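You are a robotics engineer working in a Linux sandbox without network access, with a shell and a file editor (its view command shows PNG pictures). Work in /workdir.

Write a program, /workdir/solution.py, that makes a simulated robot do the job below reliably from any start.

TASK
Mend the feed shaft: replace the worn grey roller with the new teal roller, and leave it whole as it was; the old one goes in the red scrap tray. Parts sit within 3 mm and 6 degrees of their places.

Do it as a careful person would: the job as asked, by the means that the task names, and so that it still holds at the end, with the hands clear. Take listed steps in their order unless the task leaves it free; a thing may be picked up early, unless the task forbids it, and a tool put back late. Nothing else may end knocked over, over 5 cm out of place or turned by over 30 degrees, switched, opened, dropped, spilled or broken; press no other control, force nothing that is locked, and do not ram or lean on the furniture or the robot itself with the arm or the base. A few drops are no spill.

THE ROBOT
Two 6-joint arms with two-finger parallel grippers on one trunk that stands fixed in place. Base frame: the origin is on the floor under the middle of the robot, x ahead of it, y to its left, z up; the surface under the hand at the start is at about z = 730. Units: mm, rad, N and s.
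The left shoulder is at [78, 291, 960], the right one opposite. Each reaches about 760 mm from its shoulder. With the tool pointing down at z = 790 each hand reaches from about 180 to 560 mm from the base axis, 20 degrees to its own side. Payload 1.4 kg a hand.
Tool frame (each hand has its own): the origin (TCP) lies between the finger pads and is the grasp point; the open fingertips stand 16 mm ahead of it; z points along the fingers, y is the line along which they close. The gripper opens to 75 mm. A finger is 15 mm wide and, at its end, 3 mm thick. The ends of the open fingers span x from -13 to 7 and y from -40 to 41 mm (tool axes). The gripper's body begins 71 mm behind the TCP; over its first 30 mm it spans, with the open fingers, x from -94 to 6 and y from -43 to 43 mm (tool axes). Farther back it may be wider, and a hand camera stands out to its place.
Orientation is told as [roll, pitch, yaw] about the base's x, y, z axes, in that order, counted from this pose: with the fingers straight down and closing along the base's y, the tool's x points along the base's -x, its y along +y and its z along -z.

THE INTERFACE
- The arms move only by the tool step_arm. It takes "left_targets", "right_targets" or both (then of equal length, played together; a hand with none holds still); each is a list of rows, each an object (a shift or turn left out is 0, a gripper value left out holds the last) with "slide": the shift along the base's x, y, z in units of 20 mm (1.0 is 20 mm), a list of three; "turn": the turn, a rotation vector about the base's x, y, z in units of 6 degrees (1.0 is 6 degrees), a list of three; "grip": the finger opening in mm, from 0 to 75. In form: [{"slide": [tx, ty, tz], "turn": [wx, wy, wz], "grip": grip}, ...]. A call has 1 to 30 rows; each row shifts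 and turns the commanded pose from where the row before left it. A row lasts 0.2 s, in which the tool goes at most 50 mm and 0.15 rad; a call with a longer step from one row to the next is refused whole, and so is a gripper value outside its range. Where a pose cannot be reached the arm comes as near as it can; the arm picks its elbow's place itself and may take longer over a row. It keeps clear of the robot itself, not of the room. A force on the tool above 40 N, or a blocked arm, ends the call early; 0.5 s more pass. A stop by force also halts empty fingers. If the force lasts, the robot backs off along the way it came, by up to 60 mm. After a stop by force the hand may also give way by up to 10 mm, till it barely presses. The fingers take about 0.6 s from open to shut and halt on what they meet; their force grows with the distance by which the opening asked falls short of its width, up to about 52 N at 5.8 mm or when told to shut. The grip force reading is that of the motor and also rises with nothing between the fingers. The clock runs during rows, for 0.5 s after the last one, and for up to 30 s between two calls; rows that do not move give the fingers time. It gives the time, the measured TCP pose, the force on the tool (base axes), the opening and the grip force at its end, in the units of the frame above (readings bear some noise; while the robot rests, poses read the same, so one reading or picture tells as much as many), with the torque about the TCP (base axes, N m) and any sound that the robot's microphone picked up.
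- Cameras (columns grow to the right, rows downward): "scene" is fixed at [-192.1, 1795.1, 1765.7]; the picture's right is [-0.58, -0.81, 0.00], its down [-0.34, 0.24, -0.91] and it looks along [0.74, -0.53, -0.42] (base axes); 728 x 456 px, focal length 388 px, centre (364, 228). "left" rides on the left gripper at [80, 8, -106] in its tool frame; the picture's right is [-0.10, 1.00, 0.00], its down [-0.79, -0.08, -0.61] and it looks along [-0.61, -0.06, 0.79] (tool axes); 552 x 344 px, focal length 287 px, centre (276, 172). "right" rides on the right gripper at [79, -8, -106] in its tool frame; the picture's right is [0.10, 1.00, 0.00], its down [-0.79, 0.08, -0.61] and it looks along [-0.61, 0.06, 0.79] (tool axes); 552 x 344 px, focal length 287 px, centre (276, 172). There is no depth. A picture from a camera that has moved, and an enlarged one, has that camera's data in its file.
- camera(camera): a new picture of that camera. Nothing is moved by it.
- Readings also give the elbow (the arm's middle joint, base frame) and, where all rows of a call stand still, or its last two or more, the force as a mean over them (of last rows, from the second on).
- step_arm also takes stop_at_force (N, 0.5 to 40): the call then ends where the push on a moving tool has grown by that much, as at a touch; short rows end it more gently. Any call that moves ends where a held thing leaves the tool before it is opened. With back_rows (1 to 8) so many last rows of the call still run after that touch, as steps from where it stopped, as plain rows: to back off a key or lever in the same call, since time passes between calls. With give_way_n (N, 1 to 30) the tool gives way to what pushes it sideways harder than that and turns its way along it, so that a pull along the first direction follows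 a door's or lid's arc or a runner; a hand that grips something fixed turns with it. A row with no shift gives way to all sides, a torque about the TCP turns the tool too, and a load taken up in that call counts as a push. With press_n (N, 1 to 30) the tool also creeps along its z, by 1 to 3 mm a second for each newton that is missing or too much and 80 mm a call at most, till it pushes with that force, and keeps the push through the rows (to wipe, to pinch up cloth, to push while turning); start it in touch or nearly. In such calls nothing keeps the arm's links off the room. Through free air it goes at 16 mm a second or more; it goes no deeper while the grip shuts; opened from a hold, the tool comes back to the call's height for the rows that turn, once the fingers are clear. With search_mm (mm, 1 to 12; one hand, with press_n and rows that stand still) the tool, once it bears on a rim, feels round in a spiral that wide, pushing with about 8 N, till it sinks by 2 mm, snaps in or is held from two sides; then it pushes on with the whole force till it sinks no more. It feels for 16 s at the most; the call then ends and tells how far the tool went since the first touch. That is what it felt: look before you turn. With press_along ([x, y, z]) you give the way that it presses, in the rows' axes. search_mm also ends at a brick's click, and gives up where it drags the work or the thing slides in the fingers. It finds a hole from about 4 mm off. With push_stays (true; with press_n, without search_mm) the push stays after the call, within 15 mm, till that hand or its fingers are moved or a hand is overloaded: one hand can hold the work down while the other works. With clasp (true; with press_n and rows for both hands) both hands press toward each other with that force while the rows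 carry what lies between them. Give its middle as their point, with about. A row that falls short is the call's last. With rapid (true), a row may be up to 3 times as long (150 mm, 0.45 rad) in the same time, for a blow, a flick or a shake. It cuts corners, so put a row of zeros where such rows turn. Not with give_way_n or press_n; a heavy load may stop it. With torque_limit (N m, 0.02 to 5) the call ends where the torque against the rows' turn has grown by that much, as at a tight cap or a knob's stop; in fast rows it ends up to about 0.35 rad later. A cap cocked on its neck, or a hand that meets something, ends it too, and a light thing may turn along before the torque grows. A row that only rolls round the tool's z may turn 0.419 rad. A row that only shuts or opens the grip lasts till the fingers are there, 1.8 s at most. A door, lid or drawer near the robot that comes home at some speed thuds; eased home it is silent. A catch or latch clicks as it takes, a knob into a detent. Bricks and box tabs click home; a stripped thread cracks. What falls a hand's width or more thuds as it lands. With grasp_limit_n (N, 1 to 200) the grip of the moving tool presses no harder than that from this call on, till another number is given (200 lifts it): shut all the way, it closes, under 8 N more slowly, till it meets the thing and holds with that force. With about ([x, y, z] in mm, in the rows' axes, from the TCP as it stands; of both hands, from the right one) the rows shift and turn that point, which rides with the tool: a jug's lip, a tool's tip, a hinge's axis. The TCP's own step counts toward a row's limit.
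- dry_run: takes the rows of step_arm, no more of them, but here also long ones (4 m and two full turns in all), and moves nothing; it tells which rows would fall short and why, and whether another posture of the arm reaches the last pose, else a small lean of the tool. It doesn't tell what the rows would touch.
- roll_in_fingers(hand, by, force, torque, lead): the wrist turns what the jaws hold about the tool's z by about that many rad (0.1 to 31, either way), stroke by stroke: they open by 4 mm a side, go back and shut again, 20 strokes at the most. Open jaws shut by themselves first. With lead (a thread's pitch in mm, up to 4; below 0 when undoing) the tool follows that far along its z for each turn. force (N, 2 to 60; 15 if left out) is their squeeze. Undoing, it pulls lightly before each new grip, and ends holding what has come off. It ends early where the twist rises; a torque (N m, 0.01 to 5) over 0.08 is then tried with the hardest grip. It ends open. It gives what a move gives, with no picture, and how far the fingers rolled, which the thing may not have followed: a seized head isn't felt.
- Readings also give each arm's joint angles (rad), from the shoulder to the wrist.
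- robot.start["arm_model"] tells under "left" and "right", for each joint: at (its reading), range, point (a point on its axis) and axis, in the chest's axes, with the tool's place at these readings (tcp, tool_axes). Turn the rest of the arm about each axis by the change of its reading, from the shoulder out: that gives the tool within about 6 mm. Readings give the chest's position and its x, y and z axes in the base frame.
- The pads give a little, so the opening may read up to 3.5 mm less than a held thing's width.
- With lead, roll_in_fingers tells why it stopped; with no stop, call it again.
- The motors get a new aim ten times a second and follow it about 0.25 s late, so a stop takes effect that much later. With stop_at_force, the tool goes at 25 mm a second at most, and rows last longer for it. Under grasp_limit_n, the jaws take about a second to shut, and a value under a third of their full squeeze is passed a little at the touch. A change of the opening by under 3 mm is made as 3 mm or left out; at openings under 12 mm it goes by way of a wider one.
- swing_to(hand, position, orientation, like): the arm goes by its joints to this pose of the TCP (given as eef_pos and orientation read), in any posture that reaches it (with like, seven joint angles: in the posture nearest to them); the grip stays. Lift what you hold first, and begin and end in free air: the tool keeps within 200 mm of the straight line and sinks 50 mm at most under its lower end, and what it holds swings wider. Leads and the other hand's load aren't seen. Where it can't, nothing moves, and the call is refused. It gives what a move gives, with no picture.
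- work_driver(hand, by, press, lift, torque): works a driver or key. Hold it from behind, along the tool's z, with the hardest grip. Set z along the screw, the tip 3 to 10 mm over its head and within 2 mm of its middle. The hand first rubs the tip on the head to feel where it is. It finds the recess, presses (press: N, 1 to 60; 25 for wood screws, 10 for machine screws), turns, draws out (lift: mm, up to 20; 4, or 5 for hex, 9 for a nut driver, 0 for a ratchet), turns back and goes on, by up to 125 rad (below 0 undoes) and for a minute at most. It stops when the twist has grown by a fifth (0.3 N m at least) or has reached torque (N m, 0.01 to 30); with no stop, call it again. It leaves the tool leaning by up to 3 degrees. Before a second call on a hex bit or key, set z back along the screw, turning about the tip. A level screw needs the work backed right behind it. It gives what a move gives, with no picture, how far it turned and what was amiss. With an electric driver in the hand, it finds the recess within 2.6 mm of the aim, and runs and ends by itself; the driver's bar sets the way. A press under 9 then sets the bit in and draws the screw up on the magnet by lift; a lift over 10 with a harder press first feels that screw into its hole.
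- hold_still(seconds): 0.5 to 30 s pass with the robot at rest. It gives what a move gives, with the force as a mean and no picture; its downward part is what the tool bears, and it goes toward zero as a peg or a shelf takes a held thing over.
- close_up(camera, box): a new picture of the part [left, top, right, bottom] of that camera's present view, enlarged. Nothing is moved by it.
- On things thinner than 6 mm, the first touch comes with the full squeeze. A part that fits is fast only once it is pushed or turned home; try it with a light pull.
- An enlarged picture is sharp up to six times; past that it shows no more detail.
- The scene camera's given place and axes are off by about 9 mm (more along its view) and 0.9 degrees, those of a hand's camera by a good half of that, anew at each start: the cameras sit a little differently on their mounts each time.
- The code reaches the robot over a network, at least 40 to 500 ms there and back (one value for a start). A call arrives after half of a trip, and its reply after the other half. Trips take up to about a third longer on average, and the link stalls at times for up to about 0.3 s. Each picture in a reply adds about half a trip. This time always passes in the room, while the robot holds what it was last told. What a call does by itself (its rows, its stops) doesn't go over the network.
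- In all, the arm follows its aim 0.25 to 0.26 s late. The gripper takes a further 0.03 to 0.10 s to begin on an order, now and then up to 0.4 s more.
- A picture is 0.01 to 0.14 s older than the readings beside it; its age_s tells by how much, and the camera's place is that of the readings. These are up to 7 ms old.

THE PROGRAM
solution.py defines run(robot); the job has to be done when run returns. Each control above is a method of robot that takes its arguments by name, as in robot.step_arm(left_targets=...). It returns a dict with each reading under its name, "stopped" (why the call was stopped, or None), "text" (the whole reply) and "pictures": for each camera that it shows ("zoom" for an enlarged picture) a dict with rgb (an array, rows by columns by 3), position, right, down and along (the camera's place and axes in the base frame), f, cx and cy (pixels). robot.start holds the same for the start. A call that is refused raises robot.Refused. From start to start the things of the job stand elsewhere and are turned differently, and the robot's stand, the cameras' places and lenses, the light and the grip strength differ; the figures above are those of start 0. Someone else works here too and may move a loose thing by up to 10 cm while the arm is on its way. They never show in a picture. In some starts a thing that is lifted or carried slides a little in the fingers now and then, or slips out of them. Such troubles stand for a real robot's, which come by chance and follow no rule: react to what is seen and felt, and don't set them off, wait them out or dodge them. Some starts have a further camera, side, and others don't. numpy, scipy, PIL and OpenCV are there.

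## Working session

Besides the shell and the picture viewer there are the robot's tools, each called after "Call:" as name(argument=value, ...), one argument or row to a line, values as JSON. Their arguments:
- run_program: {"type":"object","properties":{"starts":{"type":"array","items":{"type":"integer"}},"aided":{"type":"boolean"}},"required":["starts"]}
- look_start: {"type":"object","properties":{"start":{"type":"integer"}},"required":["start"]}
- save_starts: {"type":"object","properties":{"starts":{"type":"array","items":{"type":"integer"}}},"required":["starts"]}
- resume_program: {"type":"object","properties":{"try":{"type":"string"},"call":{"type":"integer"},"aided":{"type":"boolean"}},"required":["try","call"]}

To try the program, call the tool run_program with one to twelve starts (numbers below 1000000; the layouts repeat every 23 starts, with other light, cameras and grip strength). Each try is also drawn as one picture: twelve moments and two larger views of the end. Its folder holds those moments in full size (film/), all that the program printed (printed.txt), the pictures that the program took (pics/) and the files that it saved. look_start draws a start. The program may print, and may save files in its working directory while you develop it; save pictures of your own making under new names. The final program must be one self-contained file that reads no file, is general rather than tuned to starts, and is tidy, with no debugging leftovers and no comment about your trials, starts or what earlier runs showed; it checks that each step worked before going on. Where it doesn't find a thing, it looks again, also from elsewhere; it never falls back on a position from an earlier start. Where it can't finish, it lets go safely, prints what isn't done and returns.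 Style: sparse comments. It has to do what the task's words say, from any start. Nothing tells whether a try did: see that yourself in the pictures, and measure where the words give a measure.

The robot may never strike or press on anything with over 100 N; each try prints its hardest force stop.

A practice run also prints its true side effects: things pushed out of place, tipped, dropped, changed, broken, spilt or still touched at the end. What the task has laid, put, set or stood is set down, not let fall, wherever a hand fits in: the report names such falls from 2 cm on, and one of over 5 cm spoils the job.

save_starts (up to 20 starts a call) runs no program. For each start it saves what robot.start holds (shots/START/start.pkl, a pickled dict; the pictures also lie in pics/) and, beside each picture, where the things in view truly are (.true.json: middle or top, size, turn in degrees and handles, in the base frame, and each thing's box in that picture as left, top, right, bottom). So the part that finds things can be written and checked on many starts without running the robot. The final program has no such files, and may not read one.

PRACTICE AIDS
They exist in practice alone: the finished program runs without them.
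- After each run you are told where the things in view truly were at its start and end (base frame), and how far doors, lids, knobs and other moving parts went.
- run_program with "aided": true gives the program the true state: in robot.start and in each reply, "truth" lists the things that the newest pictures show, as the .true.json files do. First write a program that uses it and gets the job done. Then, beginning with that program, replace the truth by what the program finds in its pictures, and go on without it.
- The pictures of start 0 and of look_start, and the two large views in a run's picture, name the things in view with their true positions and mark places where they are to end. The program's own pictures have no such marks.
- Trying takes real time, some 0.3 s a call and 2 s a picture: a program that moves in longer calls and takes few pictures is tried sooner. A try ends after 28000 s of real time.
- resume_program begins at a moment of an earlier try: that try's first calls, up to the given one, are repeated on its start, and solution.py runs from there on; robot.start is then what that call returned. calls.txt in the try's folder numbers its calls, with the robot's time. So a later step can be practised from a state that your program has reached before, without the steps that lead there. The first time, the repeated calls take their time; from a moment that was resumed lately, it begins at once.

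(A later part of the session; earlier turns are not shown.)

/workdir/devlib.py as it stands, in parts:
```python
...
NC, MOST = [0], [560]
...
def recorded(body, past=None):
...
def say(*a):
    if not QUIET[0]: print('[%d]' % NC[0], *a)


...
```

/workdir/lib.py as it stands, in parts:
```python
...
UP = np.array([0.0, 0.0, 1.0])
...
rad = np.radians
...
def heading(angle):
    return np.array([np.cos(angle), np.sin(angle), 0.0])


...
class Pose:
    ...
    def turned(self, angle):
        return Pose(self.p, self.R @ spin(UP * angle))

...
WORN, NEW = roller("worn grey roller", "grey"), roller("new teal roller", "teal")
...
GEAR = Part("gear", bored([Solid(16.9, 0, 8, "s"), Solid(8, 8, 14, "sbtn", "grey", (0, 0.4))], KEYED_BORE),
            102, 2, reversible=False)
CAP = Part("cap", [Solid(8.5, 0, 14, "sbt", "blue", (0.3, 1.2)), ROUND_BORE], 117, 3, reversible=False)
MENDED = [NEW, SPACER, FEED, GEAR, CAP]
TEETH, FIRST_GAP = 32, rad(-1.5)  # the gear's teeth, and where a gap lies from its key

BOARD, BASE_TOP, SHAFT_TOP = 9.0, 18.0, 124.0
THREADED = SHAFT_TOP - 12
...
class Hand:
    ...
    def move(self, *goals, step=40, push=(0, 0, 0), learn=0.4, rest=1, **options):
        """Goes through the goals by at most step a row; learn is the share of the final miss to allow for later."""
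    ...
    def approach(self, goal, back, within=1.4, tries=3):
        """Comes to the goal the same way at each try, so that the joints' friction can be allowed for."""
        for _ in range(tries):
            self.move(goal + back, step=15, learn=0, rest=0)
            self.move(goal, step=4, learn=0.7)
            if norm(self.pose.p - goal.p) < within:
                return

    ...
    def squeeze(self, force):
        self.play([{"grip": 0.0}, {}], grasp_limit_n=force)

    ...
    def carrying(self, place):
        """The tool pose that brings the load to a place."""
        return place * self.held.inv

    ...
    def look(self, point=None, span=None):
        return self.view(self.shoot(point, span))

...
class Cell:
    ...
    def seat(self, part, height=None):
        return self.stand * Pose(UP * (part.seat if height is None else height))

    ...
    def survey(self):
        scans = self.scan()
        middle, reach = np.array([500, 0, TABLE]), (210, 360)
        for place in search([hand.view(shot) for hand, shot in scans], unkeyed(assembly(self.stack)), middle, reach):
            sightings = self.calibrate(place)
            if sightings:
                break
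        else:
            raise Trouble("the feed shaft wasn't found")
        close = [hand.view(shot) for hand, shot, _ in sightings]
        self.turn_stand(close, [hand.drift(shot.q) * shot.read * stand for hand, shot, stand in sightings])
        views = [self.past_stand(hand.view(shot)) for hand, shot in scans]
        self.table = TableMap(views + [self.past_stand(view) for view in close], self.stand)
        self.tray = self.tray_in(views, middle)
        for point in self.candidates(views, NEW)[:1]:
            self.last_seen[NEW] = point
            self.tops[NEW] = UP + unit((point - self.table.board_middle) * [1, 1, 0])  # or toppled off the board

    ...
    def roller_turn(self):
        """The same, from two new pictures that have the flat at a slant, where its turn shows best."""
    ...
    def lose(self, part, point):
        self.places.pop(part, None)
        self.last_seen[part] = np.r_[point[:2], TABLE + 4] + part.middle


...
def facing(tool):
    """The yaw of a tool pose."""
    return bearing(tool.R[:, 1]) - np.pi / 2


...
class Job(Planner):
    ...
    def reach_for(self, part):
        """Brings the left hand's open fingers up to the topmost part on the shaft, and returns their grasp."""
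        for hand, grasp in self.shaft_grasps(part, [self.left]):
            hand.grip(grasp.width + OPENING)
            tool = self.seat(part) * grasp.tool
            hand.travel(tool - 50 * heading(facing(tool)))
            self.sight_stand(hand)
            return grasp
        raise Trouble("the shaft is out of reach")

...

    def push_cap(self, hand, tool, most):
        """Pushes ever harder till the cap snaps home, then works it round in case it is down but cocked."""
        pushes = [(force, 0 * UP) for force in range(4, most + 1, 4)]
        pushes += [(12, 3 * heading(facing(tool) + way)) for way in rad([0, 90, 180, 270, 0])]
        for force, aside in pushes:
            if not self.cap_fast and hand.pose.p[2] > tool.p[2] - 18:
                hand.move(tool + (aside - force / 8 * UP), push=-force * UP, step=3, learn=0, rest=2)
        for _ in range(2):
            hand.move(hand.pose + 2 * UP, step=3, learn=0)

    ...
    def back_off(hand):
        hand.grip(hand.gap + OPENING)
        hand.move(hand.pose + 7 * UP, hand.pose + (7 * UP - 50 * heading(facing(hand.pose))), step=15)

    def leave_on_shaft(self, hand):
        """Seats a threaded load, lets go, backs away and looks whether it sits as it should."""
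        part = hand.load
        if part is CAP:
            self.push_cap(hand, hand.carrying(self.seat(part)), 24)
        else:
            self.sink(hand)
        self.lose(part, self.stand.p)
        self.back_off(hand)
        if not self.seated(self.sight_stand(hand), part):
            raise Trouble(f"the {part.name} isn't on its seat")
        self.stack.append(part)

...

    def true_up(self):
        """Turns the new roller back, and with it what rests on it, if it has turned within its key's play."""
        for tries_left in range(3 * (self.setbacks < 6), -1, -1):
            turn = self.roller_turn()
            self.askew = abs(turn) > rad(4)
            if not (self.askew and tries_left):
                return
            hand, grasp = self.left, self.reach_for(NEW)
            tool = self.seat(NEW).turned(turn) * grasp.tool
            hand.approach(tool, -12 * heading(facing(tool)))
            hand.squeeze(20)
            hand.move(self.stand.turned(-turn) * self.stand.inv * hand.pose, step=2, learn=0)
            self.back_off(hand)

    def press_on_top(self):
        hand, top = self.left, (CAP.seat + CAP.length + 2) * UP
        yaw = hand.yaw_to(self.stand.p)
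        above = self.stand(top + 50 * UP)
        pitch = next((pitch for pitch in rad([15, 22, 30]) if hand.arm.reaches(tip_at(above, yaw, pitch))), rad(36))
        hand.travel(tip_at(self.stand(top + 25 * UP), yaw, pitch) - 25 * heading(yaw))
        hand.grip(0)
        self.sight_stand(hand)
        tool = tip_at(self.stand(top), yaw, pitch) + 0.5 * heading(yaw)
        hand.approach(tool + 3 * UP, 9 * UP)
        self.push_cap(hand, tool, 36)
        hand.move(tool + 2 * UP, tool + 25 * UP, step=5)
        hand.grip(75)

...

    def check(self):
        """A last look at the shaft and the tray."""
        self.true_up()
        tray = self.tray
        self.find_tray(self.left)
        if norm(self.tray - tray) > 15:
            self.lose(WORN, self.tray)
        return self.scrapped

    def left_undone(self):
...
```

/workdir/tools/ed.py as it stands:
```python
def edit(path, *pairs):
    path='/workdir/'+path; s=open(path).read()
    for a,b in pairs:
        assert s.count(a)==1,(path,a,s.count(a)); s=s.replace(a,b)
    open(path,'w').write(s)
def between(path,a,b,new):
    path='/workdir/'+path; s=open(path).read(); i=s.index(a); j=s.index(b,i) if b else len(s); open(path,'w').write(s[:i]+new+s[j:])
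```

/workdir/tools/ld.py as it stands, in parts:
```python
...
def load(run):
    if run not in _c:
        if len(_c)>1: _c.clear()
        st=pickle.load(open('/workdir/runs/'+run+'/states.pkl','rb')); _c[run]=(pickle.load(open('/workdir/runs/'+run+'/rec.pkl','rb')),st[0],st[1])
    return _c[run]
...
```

```bash
cd /workdir; cat > /tmp/seq.py <<'EOF'
import sys,glob,re
run=sys.argv[1]; a=int(sys.argv[2]); b=int(sys.argv[3])
calls=[l.split() for l in open('/workdir/runs/%s/calls.txt'%run)]
pics=[p.split('/')[-1] for p in sorted(glob.glob('/workdir/runs/%s/pics/*.png'%run)) if not p.split('/')[-1].startswith('000')]
k=0; out=[]; t0=0
for c in calls:
    n,t=int(c[0]),float(c[1])
    if c[3]!='step_arm':
        if a<=n<=b: out.append('<%d:p%s>'%(n,pics[k][:3]))
        k+=1
    elif a<=n<=b: out.append('%.1f'%(t-t0))
    t0=t
print(' '.join(out))
EOF
python3 /tmp/seq.py 069_start120 255 358; echo; python3 /tmp/seq.py 069_start127 290 400; echo; python3 /tmp/seq.py 069_start135 330 523
```

```text
1.3 <256:p293> <257:p294> 0.9 1.4 <260:p297> <261:p298> 2.9 3.0 2.2 1.8 <266:p303> 3.1 2.2 <269:p307> 1.5 <271:p309> 1.5 3.2 3.4 <275:p313> <276:p314> 1.3 1.1 1.4 1.4 1.6 <282:p320> 3.1 1.2 3.0 <286:p325> 1.9 <288:p327> 1.3 <290:p329> <291:p330> 0.9 1.4 <294:p333> <295:p334> 2.9 2.2 1.8 <299:p338> 1.6 3.0 2.8 <303:p343> 1.3 1.0 1.4 1.4 1.6 <309:p349> 3.5 1.2 3.4 <313:p353> 1.9 <315:p355> 1.3 <317:p357> <318:p358> 0.8 1.5 <321:p361> <322:p362> 1.5 1.6 1.6 1.5 1.2 <328:p369> <329:p370> 1.9 1.6 1.6 2.2 1.0 1.4 1.8 <337:p378> 3.2 2.3 <340:p381> 1.6 <342:p383> 3.3 2.0 <345:p387> 1.1 1.4 1.0 1.2 1.0 1.2 1.0 1.2 1.0 1.1 1.0 1.2 2.1

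1.8 <291:p332> 4.2 2.2 <294:p335> 1.5 <296:p337> 1.5 2.8 4.2 <300:p341> 1.2 1.4 0.8 1.4 2.4 1.0 1.4 1.8 4.2 2.8 <311:p353> 1.5 <313:p355> 1.3 2.8 4.7 <317:p359> <318:p360> 1.4 1.0 1.6 1.3 1.6 <324:p367> 3.5 1.2 2.6 <328:p371> 1.9 <330:p373> 1.3 <332:p375> <333:p376> 0.9 1.2 <336:p379> <337:p380> 2.9 1.4 1.8 <341:p384> 1.6 2.6 2.2 <345:p389> 1.3 1.1 1.4 1.4 1.5 <351:p395> 3.3 1.2 2.6 <355:p399> 1.9 <357:p401> 1.3 <359:p403> <360:p404> 0.9 1.4 <363:p407> <364:p408> 1.7 1.4 1.6 1.8 <369:p414> <370:p415> 1.7 1.6 1.6 1.6 3.0 1.2 1.5 1.8 <379:p424> 4.0 2.2 <382:p427> 1.5 <384:p429> 3.1 2.3 <387:p432> 1.1 1.4 0.9 1.2 1.0 1.2 1.0 1.1 1.0 1.2 1.0 1.2 2.4

2.7 <331:p376> 1.8 <333:p378> 1.8 4.1 3.6 <337:p382> <338:p383> 1.5 1.1 1.6 1.5 1.7 <344:p390> 3.7 1.4 4.0 <348:p394> 2.2 <350:p396> 1.4 <352:p398> <353:p399> 1.0 1.6 <356:p402> <357:p403> 3.1 1.5 2.0 <361:p407> 1.8 4.0 2.7 <365:p412> 1.4 1.2 1.5 1.7 1.8 <371:p418> 3.7 1.3 4.0 <375:p422> 2.1 <377:p424> 1.5 <379:p426> <380:p427> 1.2 1.5 <383:p430> <384:p431> 1.9 1.5 1.5 1.3 1.4 1.5 <391:p439> <392:p440> 1.8 1.8 1.7 1.8 1.7 1.8 2.7 1.6 1.5 1.5 1.6 2.3 1.3 1.6 1.9 <408:p456> 4.2 2.1 1.6 <412:p461> 1.3 1.5 1.0 1.5 0.9 1.6 1.7 1.5 1.6 1.5 1.6 1.5 1.5 1.6 1.5 3.1 1.6 1.5 1.6 1.5 1.5 1.1 2.2 1.7 1.6 2.3 <439:p489> 1.5 1.7 1.6 1.8 1.7 1.8 1.7 1.8 1.7 2.7 1.5 1.6 1.5 1.6 2.3 1.4 1.5 2.0 <458:p508> 2.3 1.5 <461:p511> 1.3 1.6 0.9 1.5 1.7 1.6 1.5 1.5 1.5 1.6 1.5 1.5 1.6 2.9 1.5 1.6 1.6 1.5 1.5 1.4 2.1 1.8 1.5 2.4 <486:p537> 1.5 1.7 1.0 1.5 1.5 1.8 1.7 1.8 1.7 1.8 1.7 3.1 1.5 2.0 1.9 <502:p554> 3.0 4.0 <505:p557> 2.4 <507:p559> 4.6 2.1 <510:p562> 1.2 1.7 1.2 1.3 1.3 1.3 1.2 1.3 1.1 1.3 1.2 1.3 2.1
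```

```bash
cd /workdir; cat > solution.py <<'EOF'
def run(robot):
    robot.hold_still(seconds=0.5)
EOF
```

```text
(no output)
```

Call:
resume_program(
  try="069_start120",
  call=299,
)

```text
start 120: the program ran to its end; ended at 465 s after 1 calls; force stops 0; side effects: none; picture: runs/070_start120/film.png
truly, at the start (base frame, mm): feed shaft stand middle [464.0, 80.0, 792.0], turned -99.0 degrees; new teal roller middle [591.0, -199.0, 752.0], turned 153.0 degrees; shaft spacer middle [464.0, 80.0, 798.0], turned -99.0 degrees; feed roller middle [464.0, 80.0, 819.0], turned -99.0 degrees; drive gear middle [464.0, 80.0, 839.0], turned -99.0 degrees; retaining cap middle [464.0, 80.0, 854.0], turned -99.0 degrees; worn grey roller middle [467.0, 79.0, 775.0], turned -99.0 degrees; scrap top [513.0, 288.0, 734.0], turned -78.0 degrees; red scrap tray middle [513.0, 288.0, 746.0], turned -78.0 degrees; roller board middle [490.0, -129.0, 734.0], turned -80.0 degrees
truly, at the end (base frame, mm): feed shaft stand middle [464.0, 80.0, 792.0], turned -99.0 degrees; bronze bush middle [464.0, 80.0, 755.0], turned -99.0 degrees; new teal roller middle [468.0, 80.0, 775.0], turned -97.0 degrees; shaft spacer middle [464.0, 80.0, 798.0], turned -102.0 degrees; feed roller middle [464.0, 80.0, 819.0], turned -100.0 degrees; drive gear middle [464.0, 80.0, 839.0], turned -100.0 degrees; retaining cap middle [450.0, 178.0, 737.0], turned -69.0 degrees; worn grey roller middle [515.0, 289.0, 749.0], turned -68.0 degrees; scrap top [515.0, 288.0, 734.0], turned -78.0 degrees; roller board middle [490.0, -128.0, 734.0], turned -80.0 degrees; red scrap tray middle [515.0, 288.0, 746.0], turned -78.0 degrees; feed shaft leaflet middle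 [771.0, 77.0, 863.0], turned -94.0 degrees
```

Call:
resume_program(
  try="069_start127",
  call=341,
)

```text
start 127: the program ran to its end; ended at 556 s after 1 calls; force stops 0; side effects: none; picture: runs/071_start127/film.png
truly, at the start (base frame, mm): feed shaft stand middle [472.0, -76.0, 792.0], turned -124.0 degrees; new teal roller middle [545.0, -277.0, 752.0], turned -154.0 degrees; shaft spacer middle [472.0, -76.0, 798.0], turned -124.0 degrees; feed roller middle [472.0, -76.0, 819.0], turned -124.0 degrees; drive gear middle [472.0, -76.0, 839.0], turned -124.0 degrees; retaining cap middle [472.0, -76.0, 854.0], turned -124.0 degrees; worn grey roller middle [475.0, -78.0, 775.0], turned -124.0 degrees; scrap top [465.0, 127.0, 734.0], turned -94.0 degrees; red scrap tray middle [465.0, 127.0, 746.0], turned -94.0 degrees; roller board middle [447.0, -287.0, 734.0], turned -63.0 degrees
truly, at the end (base frame, mm): feed shaft stand middle [472.0, -76.0, 792.0], turned -124.0 degrees; bronze bush middle [473.0, -76.0, 755.0], turned -127.0 degrees; new teal roller middle [475.0, -78.0, 775.0], turned -125.0 degrees; shaft spacer middle [472.0, -76.0, 798.0], turned -130.0 degrees; feed roller middle [472.0, -76.0, 819.0], turned -130.0 degrees; drive gear middle [473.0, -75.0, 839.0], turned -124.0 degrees; retaining cap middle [405.0, -21.0, 737.0], turned -113.0 degrees; worn grey roller middle [469.0, 127.0, 749.0], turned -92.0 degrees; scrap top [467.0, 126.0, 734.0], turned -94.0 degrees; red scrap tray middle [467.0, 126.0, 746.0], turned -94.0 degrees; roller board middle [447.0, -287.0, 734.0], turned -63.0 degrees; feed shaft leaflet middle [715.0, -29.0, 863.0], turned -99.0 degrees; school goods board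 middle [630.0, 200.0, 569.0], turned -90.0 degrees
```

```bash
cd /workdir; cp /tmp/solution_058.py solution.py; python3 /tmp/seq.py 069_start121 270 560
```

```text
2.0 <271:p311> 1.7 3.6 2.8 <275:p315> 1.5 1.1 1.6 1.5 1.7 <281:p322> 3.7 1.3 3.6 <285:p326> 2.1 <287:p328> 1.5 <289:p330> <290:p331> 1.2 1.5 <293:p334> <294:p335> 1.9 1.9 1.5 1.8 <299:p340> <300:p341> 2.1 1.7 1.8 1.7 1.7 1.8 3.1 1.5 1.5 1.6 1.5 2.5 1.3 1.5 2.0 <316:p358> 3.8 1.5 1.5 <320:p363> 1.3 1.5 1.8 1.5 1.5 1.6 1.5 1.5 1.5 1.6 1.5 3.5 1.6 1.5 1.5 1.6 1.7 1.1 2.2 1.7 1.5 2.3 <343:p387> 1.6 1.5 1.0 1.6 1.5 1.8 1.7 1.8 1.7 1.8 1.7 3.1 1.5 1.6 1.5 1.5 2.6 1.5 1.5 1.9 <364:p409> 1.8 1.7 <367:p412> 1.2 1.5 1.0 1.5 1.7 1.6 1.5 1.5 1.5 1.6 1.5 1.5 1.5 3.5 1.6 1.7 1.6 1.5 1.7 1.2 2.3 1.8 1.5 2.3 <392:p438> 1.4 1.6 0.9 1.5 1.5 1.8 1.7 1.7 1.8 1.7 1.7 3.1 1.6 1.5 1.5 1.6 2.5 1.3 1.5 1.9 <413:p460> 1.6 1.1 <416:p463> 1.9 5.5 2.2 1.7 0.9 1.7 1.9 2.5 <425:p473> 1.4 1.6 0.9 1.5 1.5 2.8 1.7 1.8 1.7 1.7 5.0 1.7 1.7 5.6 1.1 1.2 1.3 2.9 <444:p493> <445:p494> 3.1 <447:p496> 4.0 <449:p498> 2.0 2.4 1.5 1.8 <454:p503> 1.5 1.3 <457:p506> 1.6 1.1 1.5 0.9 1.6 1.5 1.7 <465:p514> 3.7 1.3 3.6 <469:p519> 2.3 <471:p521> 1.5 <473:p523> <474:p524> 1.1 1.6 <477:p527> <478:p528> 1.9 1.7 1.8 1.5 1.5 <484:p534> <485:p535> 1.9 1.7 1.7 1.8 1.7 1.7 3.0 1.5 1.5 1.6 1.5 2.6 1.3 1.5 2.1 <501:p552> 3.7 2.4 1.7 <505:p556> 1.3 1.5 0.9 1.5 1.0 1.7 1.7 1.6 1.5 1.5 1.5 1.5 1.6 1.5 1.5 3.5 1.5 1.6 1.5 1.5 2.0 1.1 2.2 1.7 1.5 2.3 <532:p584> 1.4 1.6 0.9 1.5 1.0 1.5 1.6 1.7 1.7 1.7 1.7 1.8 1.7 2.9 1.6 1.6 1.6 1.6 2.5 1.3 1.6 1.9 <555:p608> 2.6 1.5 <558:p611> 1.3 1.6
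```

```bash
cd /workdir
cat > /tmp/t7.py <<'EOF'
import pickle,glob,sys,os,re,numpy as np
for d in sorted(glob.glob('/workdir/runs/0[45]*_*')):
    if not os.path.exists(d+'/rec.pkl') or not os.path.exists(d+'/printed.txt') or d[-12:].strip('/')[:3]<'048': continue
    txt=open(d+'/printed.txt').read(); ms=[int(x) for x in re.findall(r'\[(\d+)\] push_cap',txt)]
    if not ms: continue
    log=pickle.load(open(d+'/rec.pkl','rb'))
    pop=[n for n,(_,_,r) in enumerate(log) if 'pop' in r.get('heard','')]; snap=[n for n,(_,_,r) in enumerate(log) if 'snap' in r.get('heard','')]
    if not pop or not snap: continue
    pull=-min(log[n][2]['left_ft_force'][2] for n in range(pop[0]-5,pop[0]+1) if 'left_ft_force' in log[n][2])
    n=snap[-1]; m=max(x for x in ms if x<n) if any(x<n for x in ms) else 0
    F=[round(log[k][2]['left_ft_force'][2]) for k in range(m+1,n+1) if log[k][0]=='step_arm']
    print('%s p%d r%d %s'%(os.path.basename(d).replace('_start',':'),pull,len(ms),F[-3:]+[len(F)]),end='; ')
EOF
python3 /tmp/t7.py; uptime; nproc
```

```text
042:4 p8 r1 [12, 17, 2]; 042:6 p14 r1 [24, 26, 27, 6]; 042:7 p17 r1 [26, 26, 28, 6]; 042:8 p13 r1 [11, 13, 20, 3]; 051:56 p18 r2 [18, 23, 26, 6]; 051:57 p17 r2 [21, 26, 26, 6]; 051:58 p14 r2 [16, 21, 25, 5]; 051:59 p13 r1 [13, 17, 22, 4]; 051:60 p15 r1 [8, 14, 20, 3]; 051:61 p14 r1 [12, 17, 22, 4]; 051:62 p4 r1 [8, 11, 17, 3]; 051:63 p10 r1 [13, 16, 19, 3]; 051:64 p16 r1 [12, 18, 23, 4]; 051:65 p10 r1 [8, 13, 17, 3]; 051:71 p15 r1 [18, 21, 25, 5]; 051:74 p12 r1 [13, 19, 23, 4]; 055:104 p20 r1 [22, 25, 26, 6]; 055:114 p14 r1 [14, 21, 24, 4]; 055:137 p13 r1 [11, 15, 21, 3]; 055:160 p13 r1 [10, 14, 18, 3]; 055:183 p9 r1 [9, 15, 2]; 055:20 p7 r1 [10, 15, 2]; 055:22 p11 r1 [12, 16, 19, 3]; 055:45 p16 r1 [17, 22, 24, 4]; 055:68 p12 r1 [12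, 17, 20, 3]; 055:69 p16 r1 [10, 17, 20, 4]; 055:91 p15 r1 [14, 20, 24, 4]; 055:97 p8 r1 [10, 13, 2]; 056:101 p21 r1 [21, 23, 24, 5]; 056:160 p11 r1 [12, 15, 21, 3]; 056:206 p12 r1 [9, 14, 17, 3]; 056:45 p16 r1 [15, 20, 24, 4]; 056:68 p14 r1 [11, 17, 21, 3]; 056:82 p8 r1 [6, 14, 16, 3]; 056:84 p17 r1 [24, 24, 24, 6]; 056:88 p8 r1 [8, 13, 2]; 056:89 p3 r1 [10, 15, 2]; 056:92 p17 r1 [16, 18, 23, 5]; 056:94 p19 r1 [16, 22, 24, 5]; 056:95 p7 r1 [8, 11, 16, 3]; 057:66 p10 r1 [12, 14, 2]; 057:67 p10 r1 [10, 10, 15, 3]; 057:80 p13 r1 [11, 17, 22, 4]; 057:81 p11 r1 [7, 10, 16, 3]; 057:83 p14 r1 [24, 23, 26, 6]; 057:85 p11 r1 [10, 12, 17, 3]; 057:86 p10 r1 [10, 12, 19, 3]; 057:87 p12 r1 [16, 20, 25, 4]; 057:90 p10 r1 [11, 12, 17, 3]; 057:93 p17 r3 [8, 10, 18, 3]; 057:96 p7 r1 [10, 12, 2]; 057:98 p18 r1 [4, 3, 0, 14];  18:18:27 up 11:19,  0 users,  load average: 0.08, 0.03, 0.01
2
```

```bash
cd /workdir; cat > /tmp/e3.py <<'EOF'
import sys; sys.path.insert(0,'/tmp')
from ed import *
between('src/g_job.py','    def true_up(self):','    def press_on_top(self):','''    def pinch(self, part, turn, force):
        """Takes a part on the shaft lightly with the left hand, at a turn from its easiest grasp."""
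        grasp = self.reach_for(part)
        tool = self.seat(part).turned(turn) * grasp.tool
        self.left.approach(tool, -12 * heading(facing(tool)))
        self.left.squeeze(force)

    def wind(self, angle, lift=0.0):
        """Turns the left hand about the shaft."""
        tool = self.stand.inv * self.left.pose
        way = [self.stand.turned(share * angle) * tool + min(2 * share, 1) * lift * UP for share in (0.25, 0.5, 0.75, 1)]
        self.left.move(*way, step=2, learn=0)

    def true_up(self):
        """Turns the new roller back if it has turned within its key's play, and tells whether it was true already."""
        for tries in range(4):
            turn = self.roller_turn()
            self.askew = abs(turn) > rad(4)
            if not self.askew or tries == 3 or self.setbacks > 5:
                return tries == 0
            self.pinch(NEW, turn, 20)
            self.wind(-turn)
            self.back_off(self.left)

    def centre_gear(self):
        """Turns the gear to the end of its key's play, where the fingers slip, and from there back to the middle.

        The cap hides the key, so this goes by feel. The gear is lifted meanwhile, lest it drag the parts below round.
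        """
        self.pinch(GEAR, -KEY_PLAY, 2)
        self.wind(2.1 * KEY_PLAY, 2)
        self.wind(-KEY_PLAY, 1.5)
        self.back_off(self.left)

''')
between('src/g_job.py','    def check(self):','        tray = self.tray\n        self.find_tray','''    def check(self):
        """Lines the keyed parts up, since fitting the cap may have shaken them round, and looks at the tray."""
        for _ in range(3):
            self.centre_gear()
            if self.true_up():
                break
''')
edit('src/g_job.py',
("""            self.lose(WORN, self.tray)
        return self.scrapped
""","""            self.lose(WORN, self.tray)
        return self.scrapped and self.cap_fast
"""),
("def push_cap(self, hand, tool, most):","def push_cap(self, hand, tool):"),
("range(4, most + 1, 4)","range(4, 37, 4)"),
("hand.carrying(self.seat(part)), 24)","hand.carrying(self.seat(part)))"),
("self.push_cap(hand, tool, 36)","self.push_cap(hand, tool)"),
("up to the topmost part on the shaft, and returns their grasp","up to a part on the shaft, and returns their grasp"))
edit('src/b_shapes.py',("# the gear's teeth, and where a gap lies from its key\n","# the gear's teeth, and where a gap lies from its key\nKEY_PLAY = rad(25.5)  # how far the gear can turn either way on the shaft\n"))
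EOF
python3 /tmp/e3.py; cat > exp3.py <<'EOF'
MOST[0] = 1500
NAMES = 'new teal roller', 'feed roller', 'drive gear', 'feed shaft stand'
SEEN = {}


def yaws(c):
    SEEN.update({t['name']: t for t in c.left.robot.last.get('truth', []) if 'centre' in t})
    return [int(SEEN[n]['yaw']) + 91 if n in SEEN else None for n in NAMES], SEEN['drive gear']['centre'][2], c.left.force.round(0)


_wind = Job.wind


def wind(c, *a):
    _wind(c, *a); say('   wind %.0f' % np.degrees(a[0]), *yaws(c))


Job.wind = wind


def body(c):
    hand = c.left; hand.look()
    if CAP not in c.stack: c.stack.append(CAP)
    for k, turn in enumerate((0, -22, 20, -10, 8)):
        c.setbacks = k
        if turn:
            c.pinch(GEAR, 0, 4); c.wind(rad(turn), 2); c.back_off(hand)
        c.centre_gear(); say('centred', *yaws(c), c.cap_fast)


run = recorded(body, ("runs/066_start106", 315))
EOF
./build.sh devlib.py exp3.py; awk 'length>120' lib.py
```

```text
        way = [self.stand.turned(share * angle) * tool + min(2 * share, 1) * lift * UP for share in (0.25, 0.5, 0.75, 1)]
```

Call:
resume_program(
  try="066_start106",
  call=315,
  aided=true,
)

```text
start 106: the program ran to its end; ended at 749 s after 96 calls; force stops 0; side effects: none; picture: runs/072_start106/film.png
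truly, at the start (base frame, mm): feed shaft stand middle [473.0, 148.0, 792.0], turned -91.0 degrees; new teal roller middle [398.0, -24.0, 754.0], turned 161.0 degrees; shaft spacer middle [473.0, 148.0, 798.0], turned -91.0 degrees; feed roller middle [473.0, 148.0, 819.0], turned -91.0 degrees; drive gear middle [473.0, 148.0, 839.0], turned -91.0 degrees; retaining cap middle [473.0, 148.0, 854.0], turned -91.0 degrees; worn grey roller middle [476.0, 148.0, 775.0], turned -91.0 degrees; scrap top [422.0, 336.0, 734.0], turned -95.0 degrees; roller board middle [380.0, -96.0, 734.0], turned -73.0 degrees; red scrap tray middle [422.0, 336.0, 746.0], turned -95.0 degrees; feed shaft leaflet middle [665.0, 167.0, 863.0], turned -95.0 degrees
truly, at the end (base frame, mm): feed shaft stand middle [472.0, 150.0, 792.0], turned -84.0 degrees; bronze bush middle [472.0, 149.0, 755.0], turned -64.0 degrees; new teal roller middle [475.0, 151.0, 775.0], turned -65.0 degrees; shaft spacer middle [472.0, 149.0, 798.0], turned -66.0 degrees; feed roller middle [472.0, 149.0, 819.0], turned -55.0 degrees; drive gear middle [472.0, 149.0, 839.0], turned -90.0 degrees; retaining cap middle [472.0, 150.0, 854.0], turned -88.0 degrees; worn grey roller middle [423.0, 338.0, 749.0], turned -63.0 degrees; scrap top [424.0, 336.0, 734.0], turned -95.0 degrees; red scrap tray middle [424.0, 336.0, 746.0], turned -95.0 degrees; feed shaft leaflet middle [665.0, 167.0, 863.0], turned -95.0 degrees; roller board middle [381.0, -96.0, 734.0], turned -73.0 degrees
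```

```bash
cd /workdir; cut -c1-120 runs/072_start106/log.txt | tail -45
```

```text
[324]    wind 54 [18, 24, 27, 3] 839.0 [-1.  2. -0.]
[325]    wind -26 [15, 18, 2, 3] 839.0 [ 2.  0. -1.]
[327] centred [15, 19, 2, 3] 839.0 [ 2. -1. -1.] True
[334]    wind -22 [15, 19, -20, 3] 840.0 [-4. -1. -1.]
[343]    wind 54 [18, 30, 27, 3] 839.0 [-1.  2. -2.]
[344]    wind -26 [18, 30, 2, 3] 840.0 [-3.  1. -1.]
[346] centred [18, 29, 2, 3] 839.0 [ 2. -2. -1.] True
[355]    wind 20 [18, 30, 21, 3] 840.0 [-1.  1. -1.]
[364]    wind 54 [21, 33, 27, 3] 839.0 [-2.  1.  0.]
[365]    wind -26 [19, 27, 2, 3] 839.0 [ 5. -2.  1.]
[367] centred [19, 27, 2, 3] 839.0 [ 4. -0. -1.] True
[376]    wind -10 [19, 27, -9, 3] 840.0 [-4.  0. -2.]
  ! 387 stopped in row 9 (left hand): the held thing left the tool 
[387]    wind 54 [21, 34, 27, 3] 839.0 [1. 2. 0.]
[388]    wind -26 [21, 34, 3, 3] 840.0 [-1.  1.  0.]
[390] centred [21, 34, 2, 3] 839.0 [ 2. -1. -1.] True
[397]    wind 8 [21, 34, 10, 3] 840.0 [ 3. -1.  0.]
[408]    wind 54 [27, 40, 31, 7] 839.0 [-1.  0.  0.]
[409]    wind -26 [26, 36, 2, 7] 839.0 [ 3. -2.  0.]
[411] centred [26, 36, 1, 7] 839.0 [ 2. -0.  0.] True
[411] cpu 2 MB 187
```

```bash
cd /workdir; for d in runs/056_* runs/051_*; do echo ${d#runs/} $(grep -h "\] R " $d/printed.txt | tail -3 | sed -E 's/^\[[0-9]+\] R //; s/G\(.*//; s/, -?[0-9.]+\)//; s/[(,]//g'); done
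```

```text
056_start101 before [-6 -1 -8 1 -1] turned by 9 [1 6 -1 9 -1] trued [-5 -1 -6 4 1]
056_start160 before [1 0 7 3 0] turned by 9 [9 8 16 12 8] trued [0 0 8 4 0]
056_start206 before [14 1 5 4 0] turned by -18 [0 -16 -12 -13 -17] trued [13 -4 1 0 -4]
056_start45 before [-1 177 9 -1 4] turned by -18 [-2 159 -9 -19 -13] trued [17 178 12 2 7]
056_start68 before [9 0 10 14 -1] turned by -18 [1 -16 -6 -2 -17] trued [1 -1 9 13 -2]
056_start82 before [-2 -2 -2 -1 -2] turned by -18 [-21 -21 -19 -17 -15] trued [-6 -4 1 2 8]
056_start84 before [8 3 5 4 0] turned by 9 [12 7 9 9 2] trued [5 1 3 4 -3]
056_start88 before [2 -1 11 20 -2] turned by 18 [15 16 26 35 13] trued [0 -2 7 16 -6]
056_start89 before [-2 -2 -4 -4 -2] turned by -9 [-2 -10 -13 -13 -10] trued [4 -3 -5 -5 -2]
056_start92 before [1 -2 -8 -1 -1] turned by 18 [18 17 12 18 18] trued [0 -2 -7 0 0]
056_start94 before [1 1 4 -4 -1] turned by -9 [-8 -10 -6 -17 -11] trued [-1 -4 1 -9 2]
056_start95 before [-1 -2 -2 -2 -1] turned by -9 [-2 -10 -12 -12 -13] trued [-2 -3 -3 -3 -4]
051_start56 before [1 0 -8 -17 1] turned by -18 [-14 -17 -25 -34 -16] trued [3 0 -8 -18 1]
051_start57 before [-3 1 2 2 -4] turned by -18 [-17 -16 -15 -15 -22] trued [-17 2 2 2 -5]
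051_start58 before [17 -1 -1 18 -3] turned by 9 [25 8 8 27 6] trued [23 0 0 18 -2]
051_start59 before [-13 -2 -2 -6 0] turned by 9 [-9 3 4 -1 2] trued [-9 3 4 -1 2]
051_start60 before [9 1 -2 -2 1] turned by -18 [1 -17 -21 -21 -18] trued [1 1 -2 -2 1]
051_start61 before [0 1 -4 4 0] turned by 9 [4 5 0 7 2] trued [6 -1 -6 2 -5]
051_start62 before [11 0 5 7 1] turned by -9 [5 -6 0 3 -3] trued [10 0 7 11 4]
051_start63 before [8 1 1 6 0] turned by -9 [1 -7 -7 -2 -8] trued [8 0 0 5 -1]
051_start64 before [1 1 6 2 -1] turned by 9 [10 10 16 12 9] trued [2 2 9 4 1]
051_start65 before [-2 -4 13 -3 -2] turned by 9 [7 5 22 7 5] trued [1 -2 14 -1 -4]
051_start71 before [-5 2 -1 -1 -2] turned by -18 [-18 -16 -17 -17 -14] trued [-3 -2 1 2 0]
051_start74 before [0 0 -55 -2 -2] turned by 9 [9 9 -47 7 7] trued [1 1 -54 -1 -1]
```

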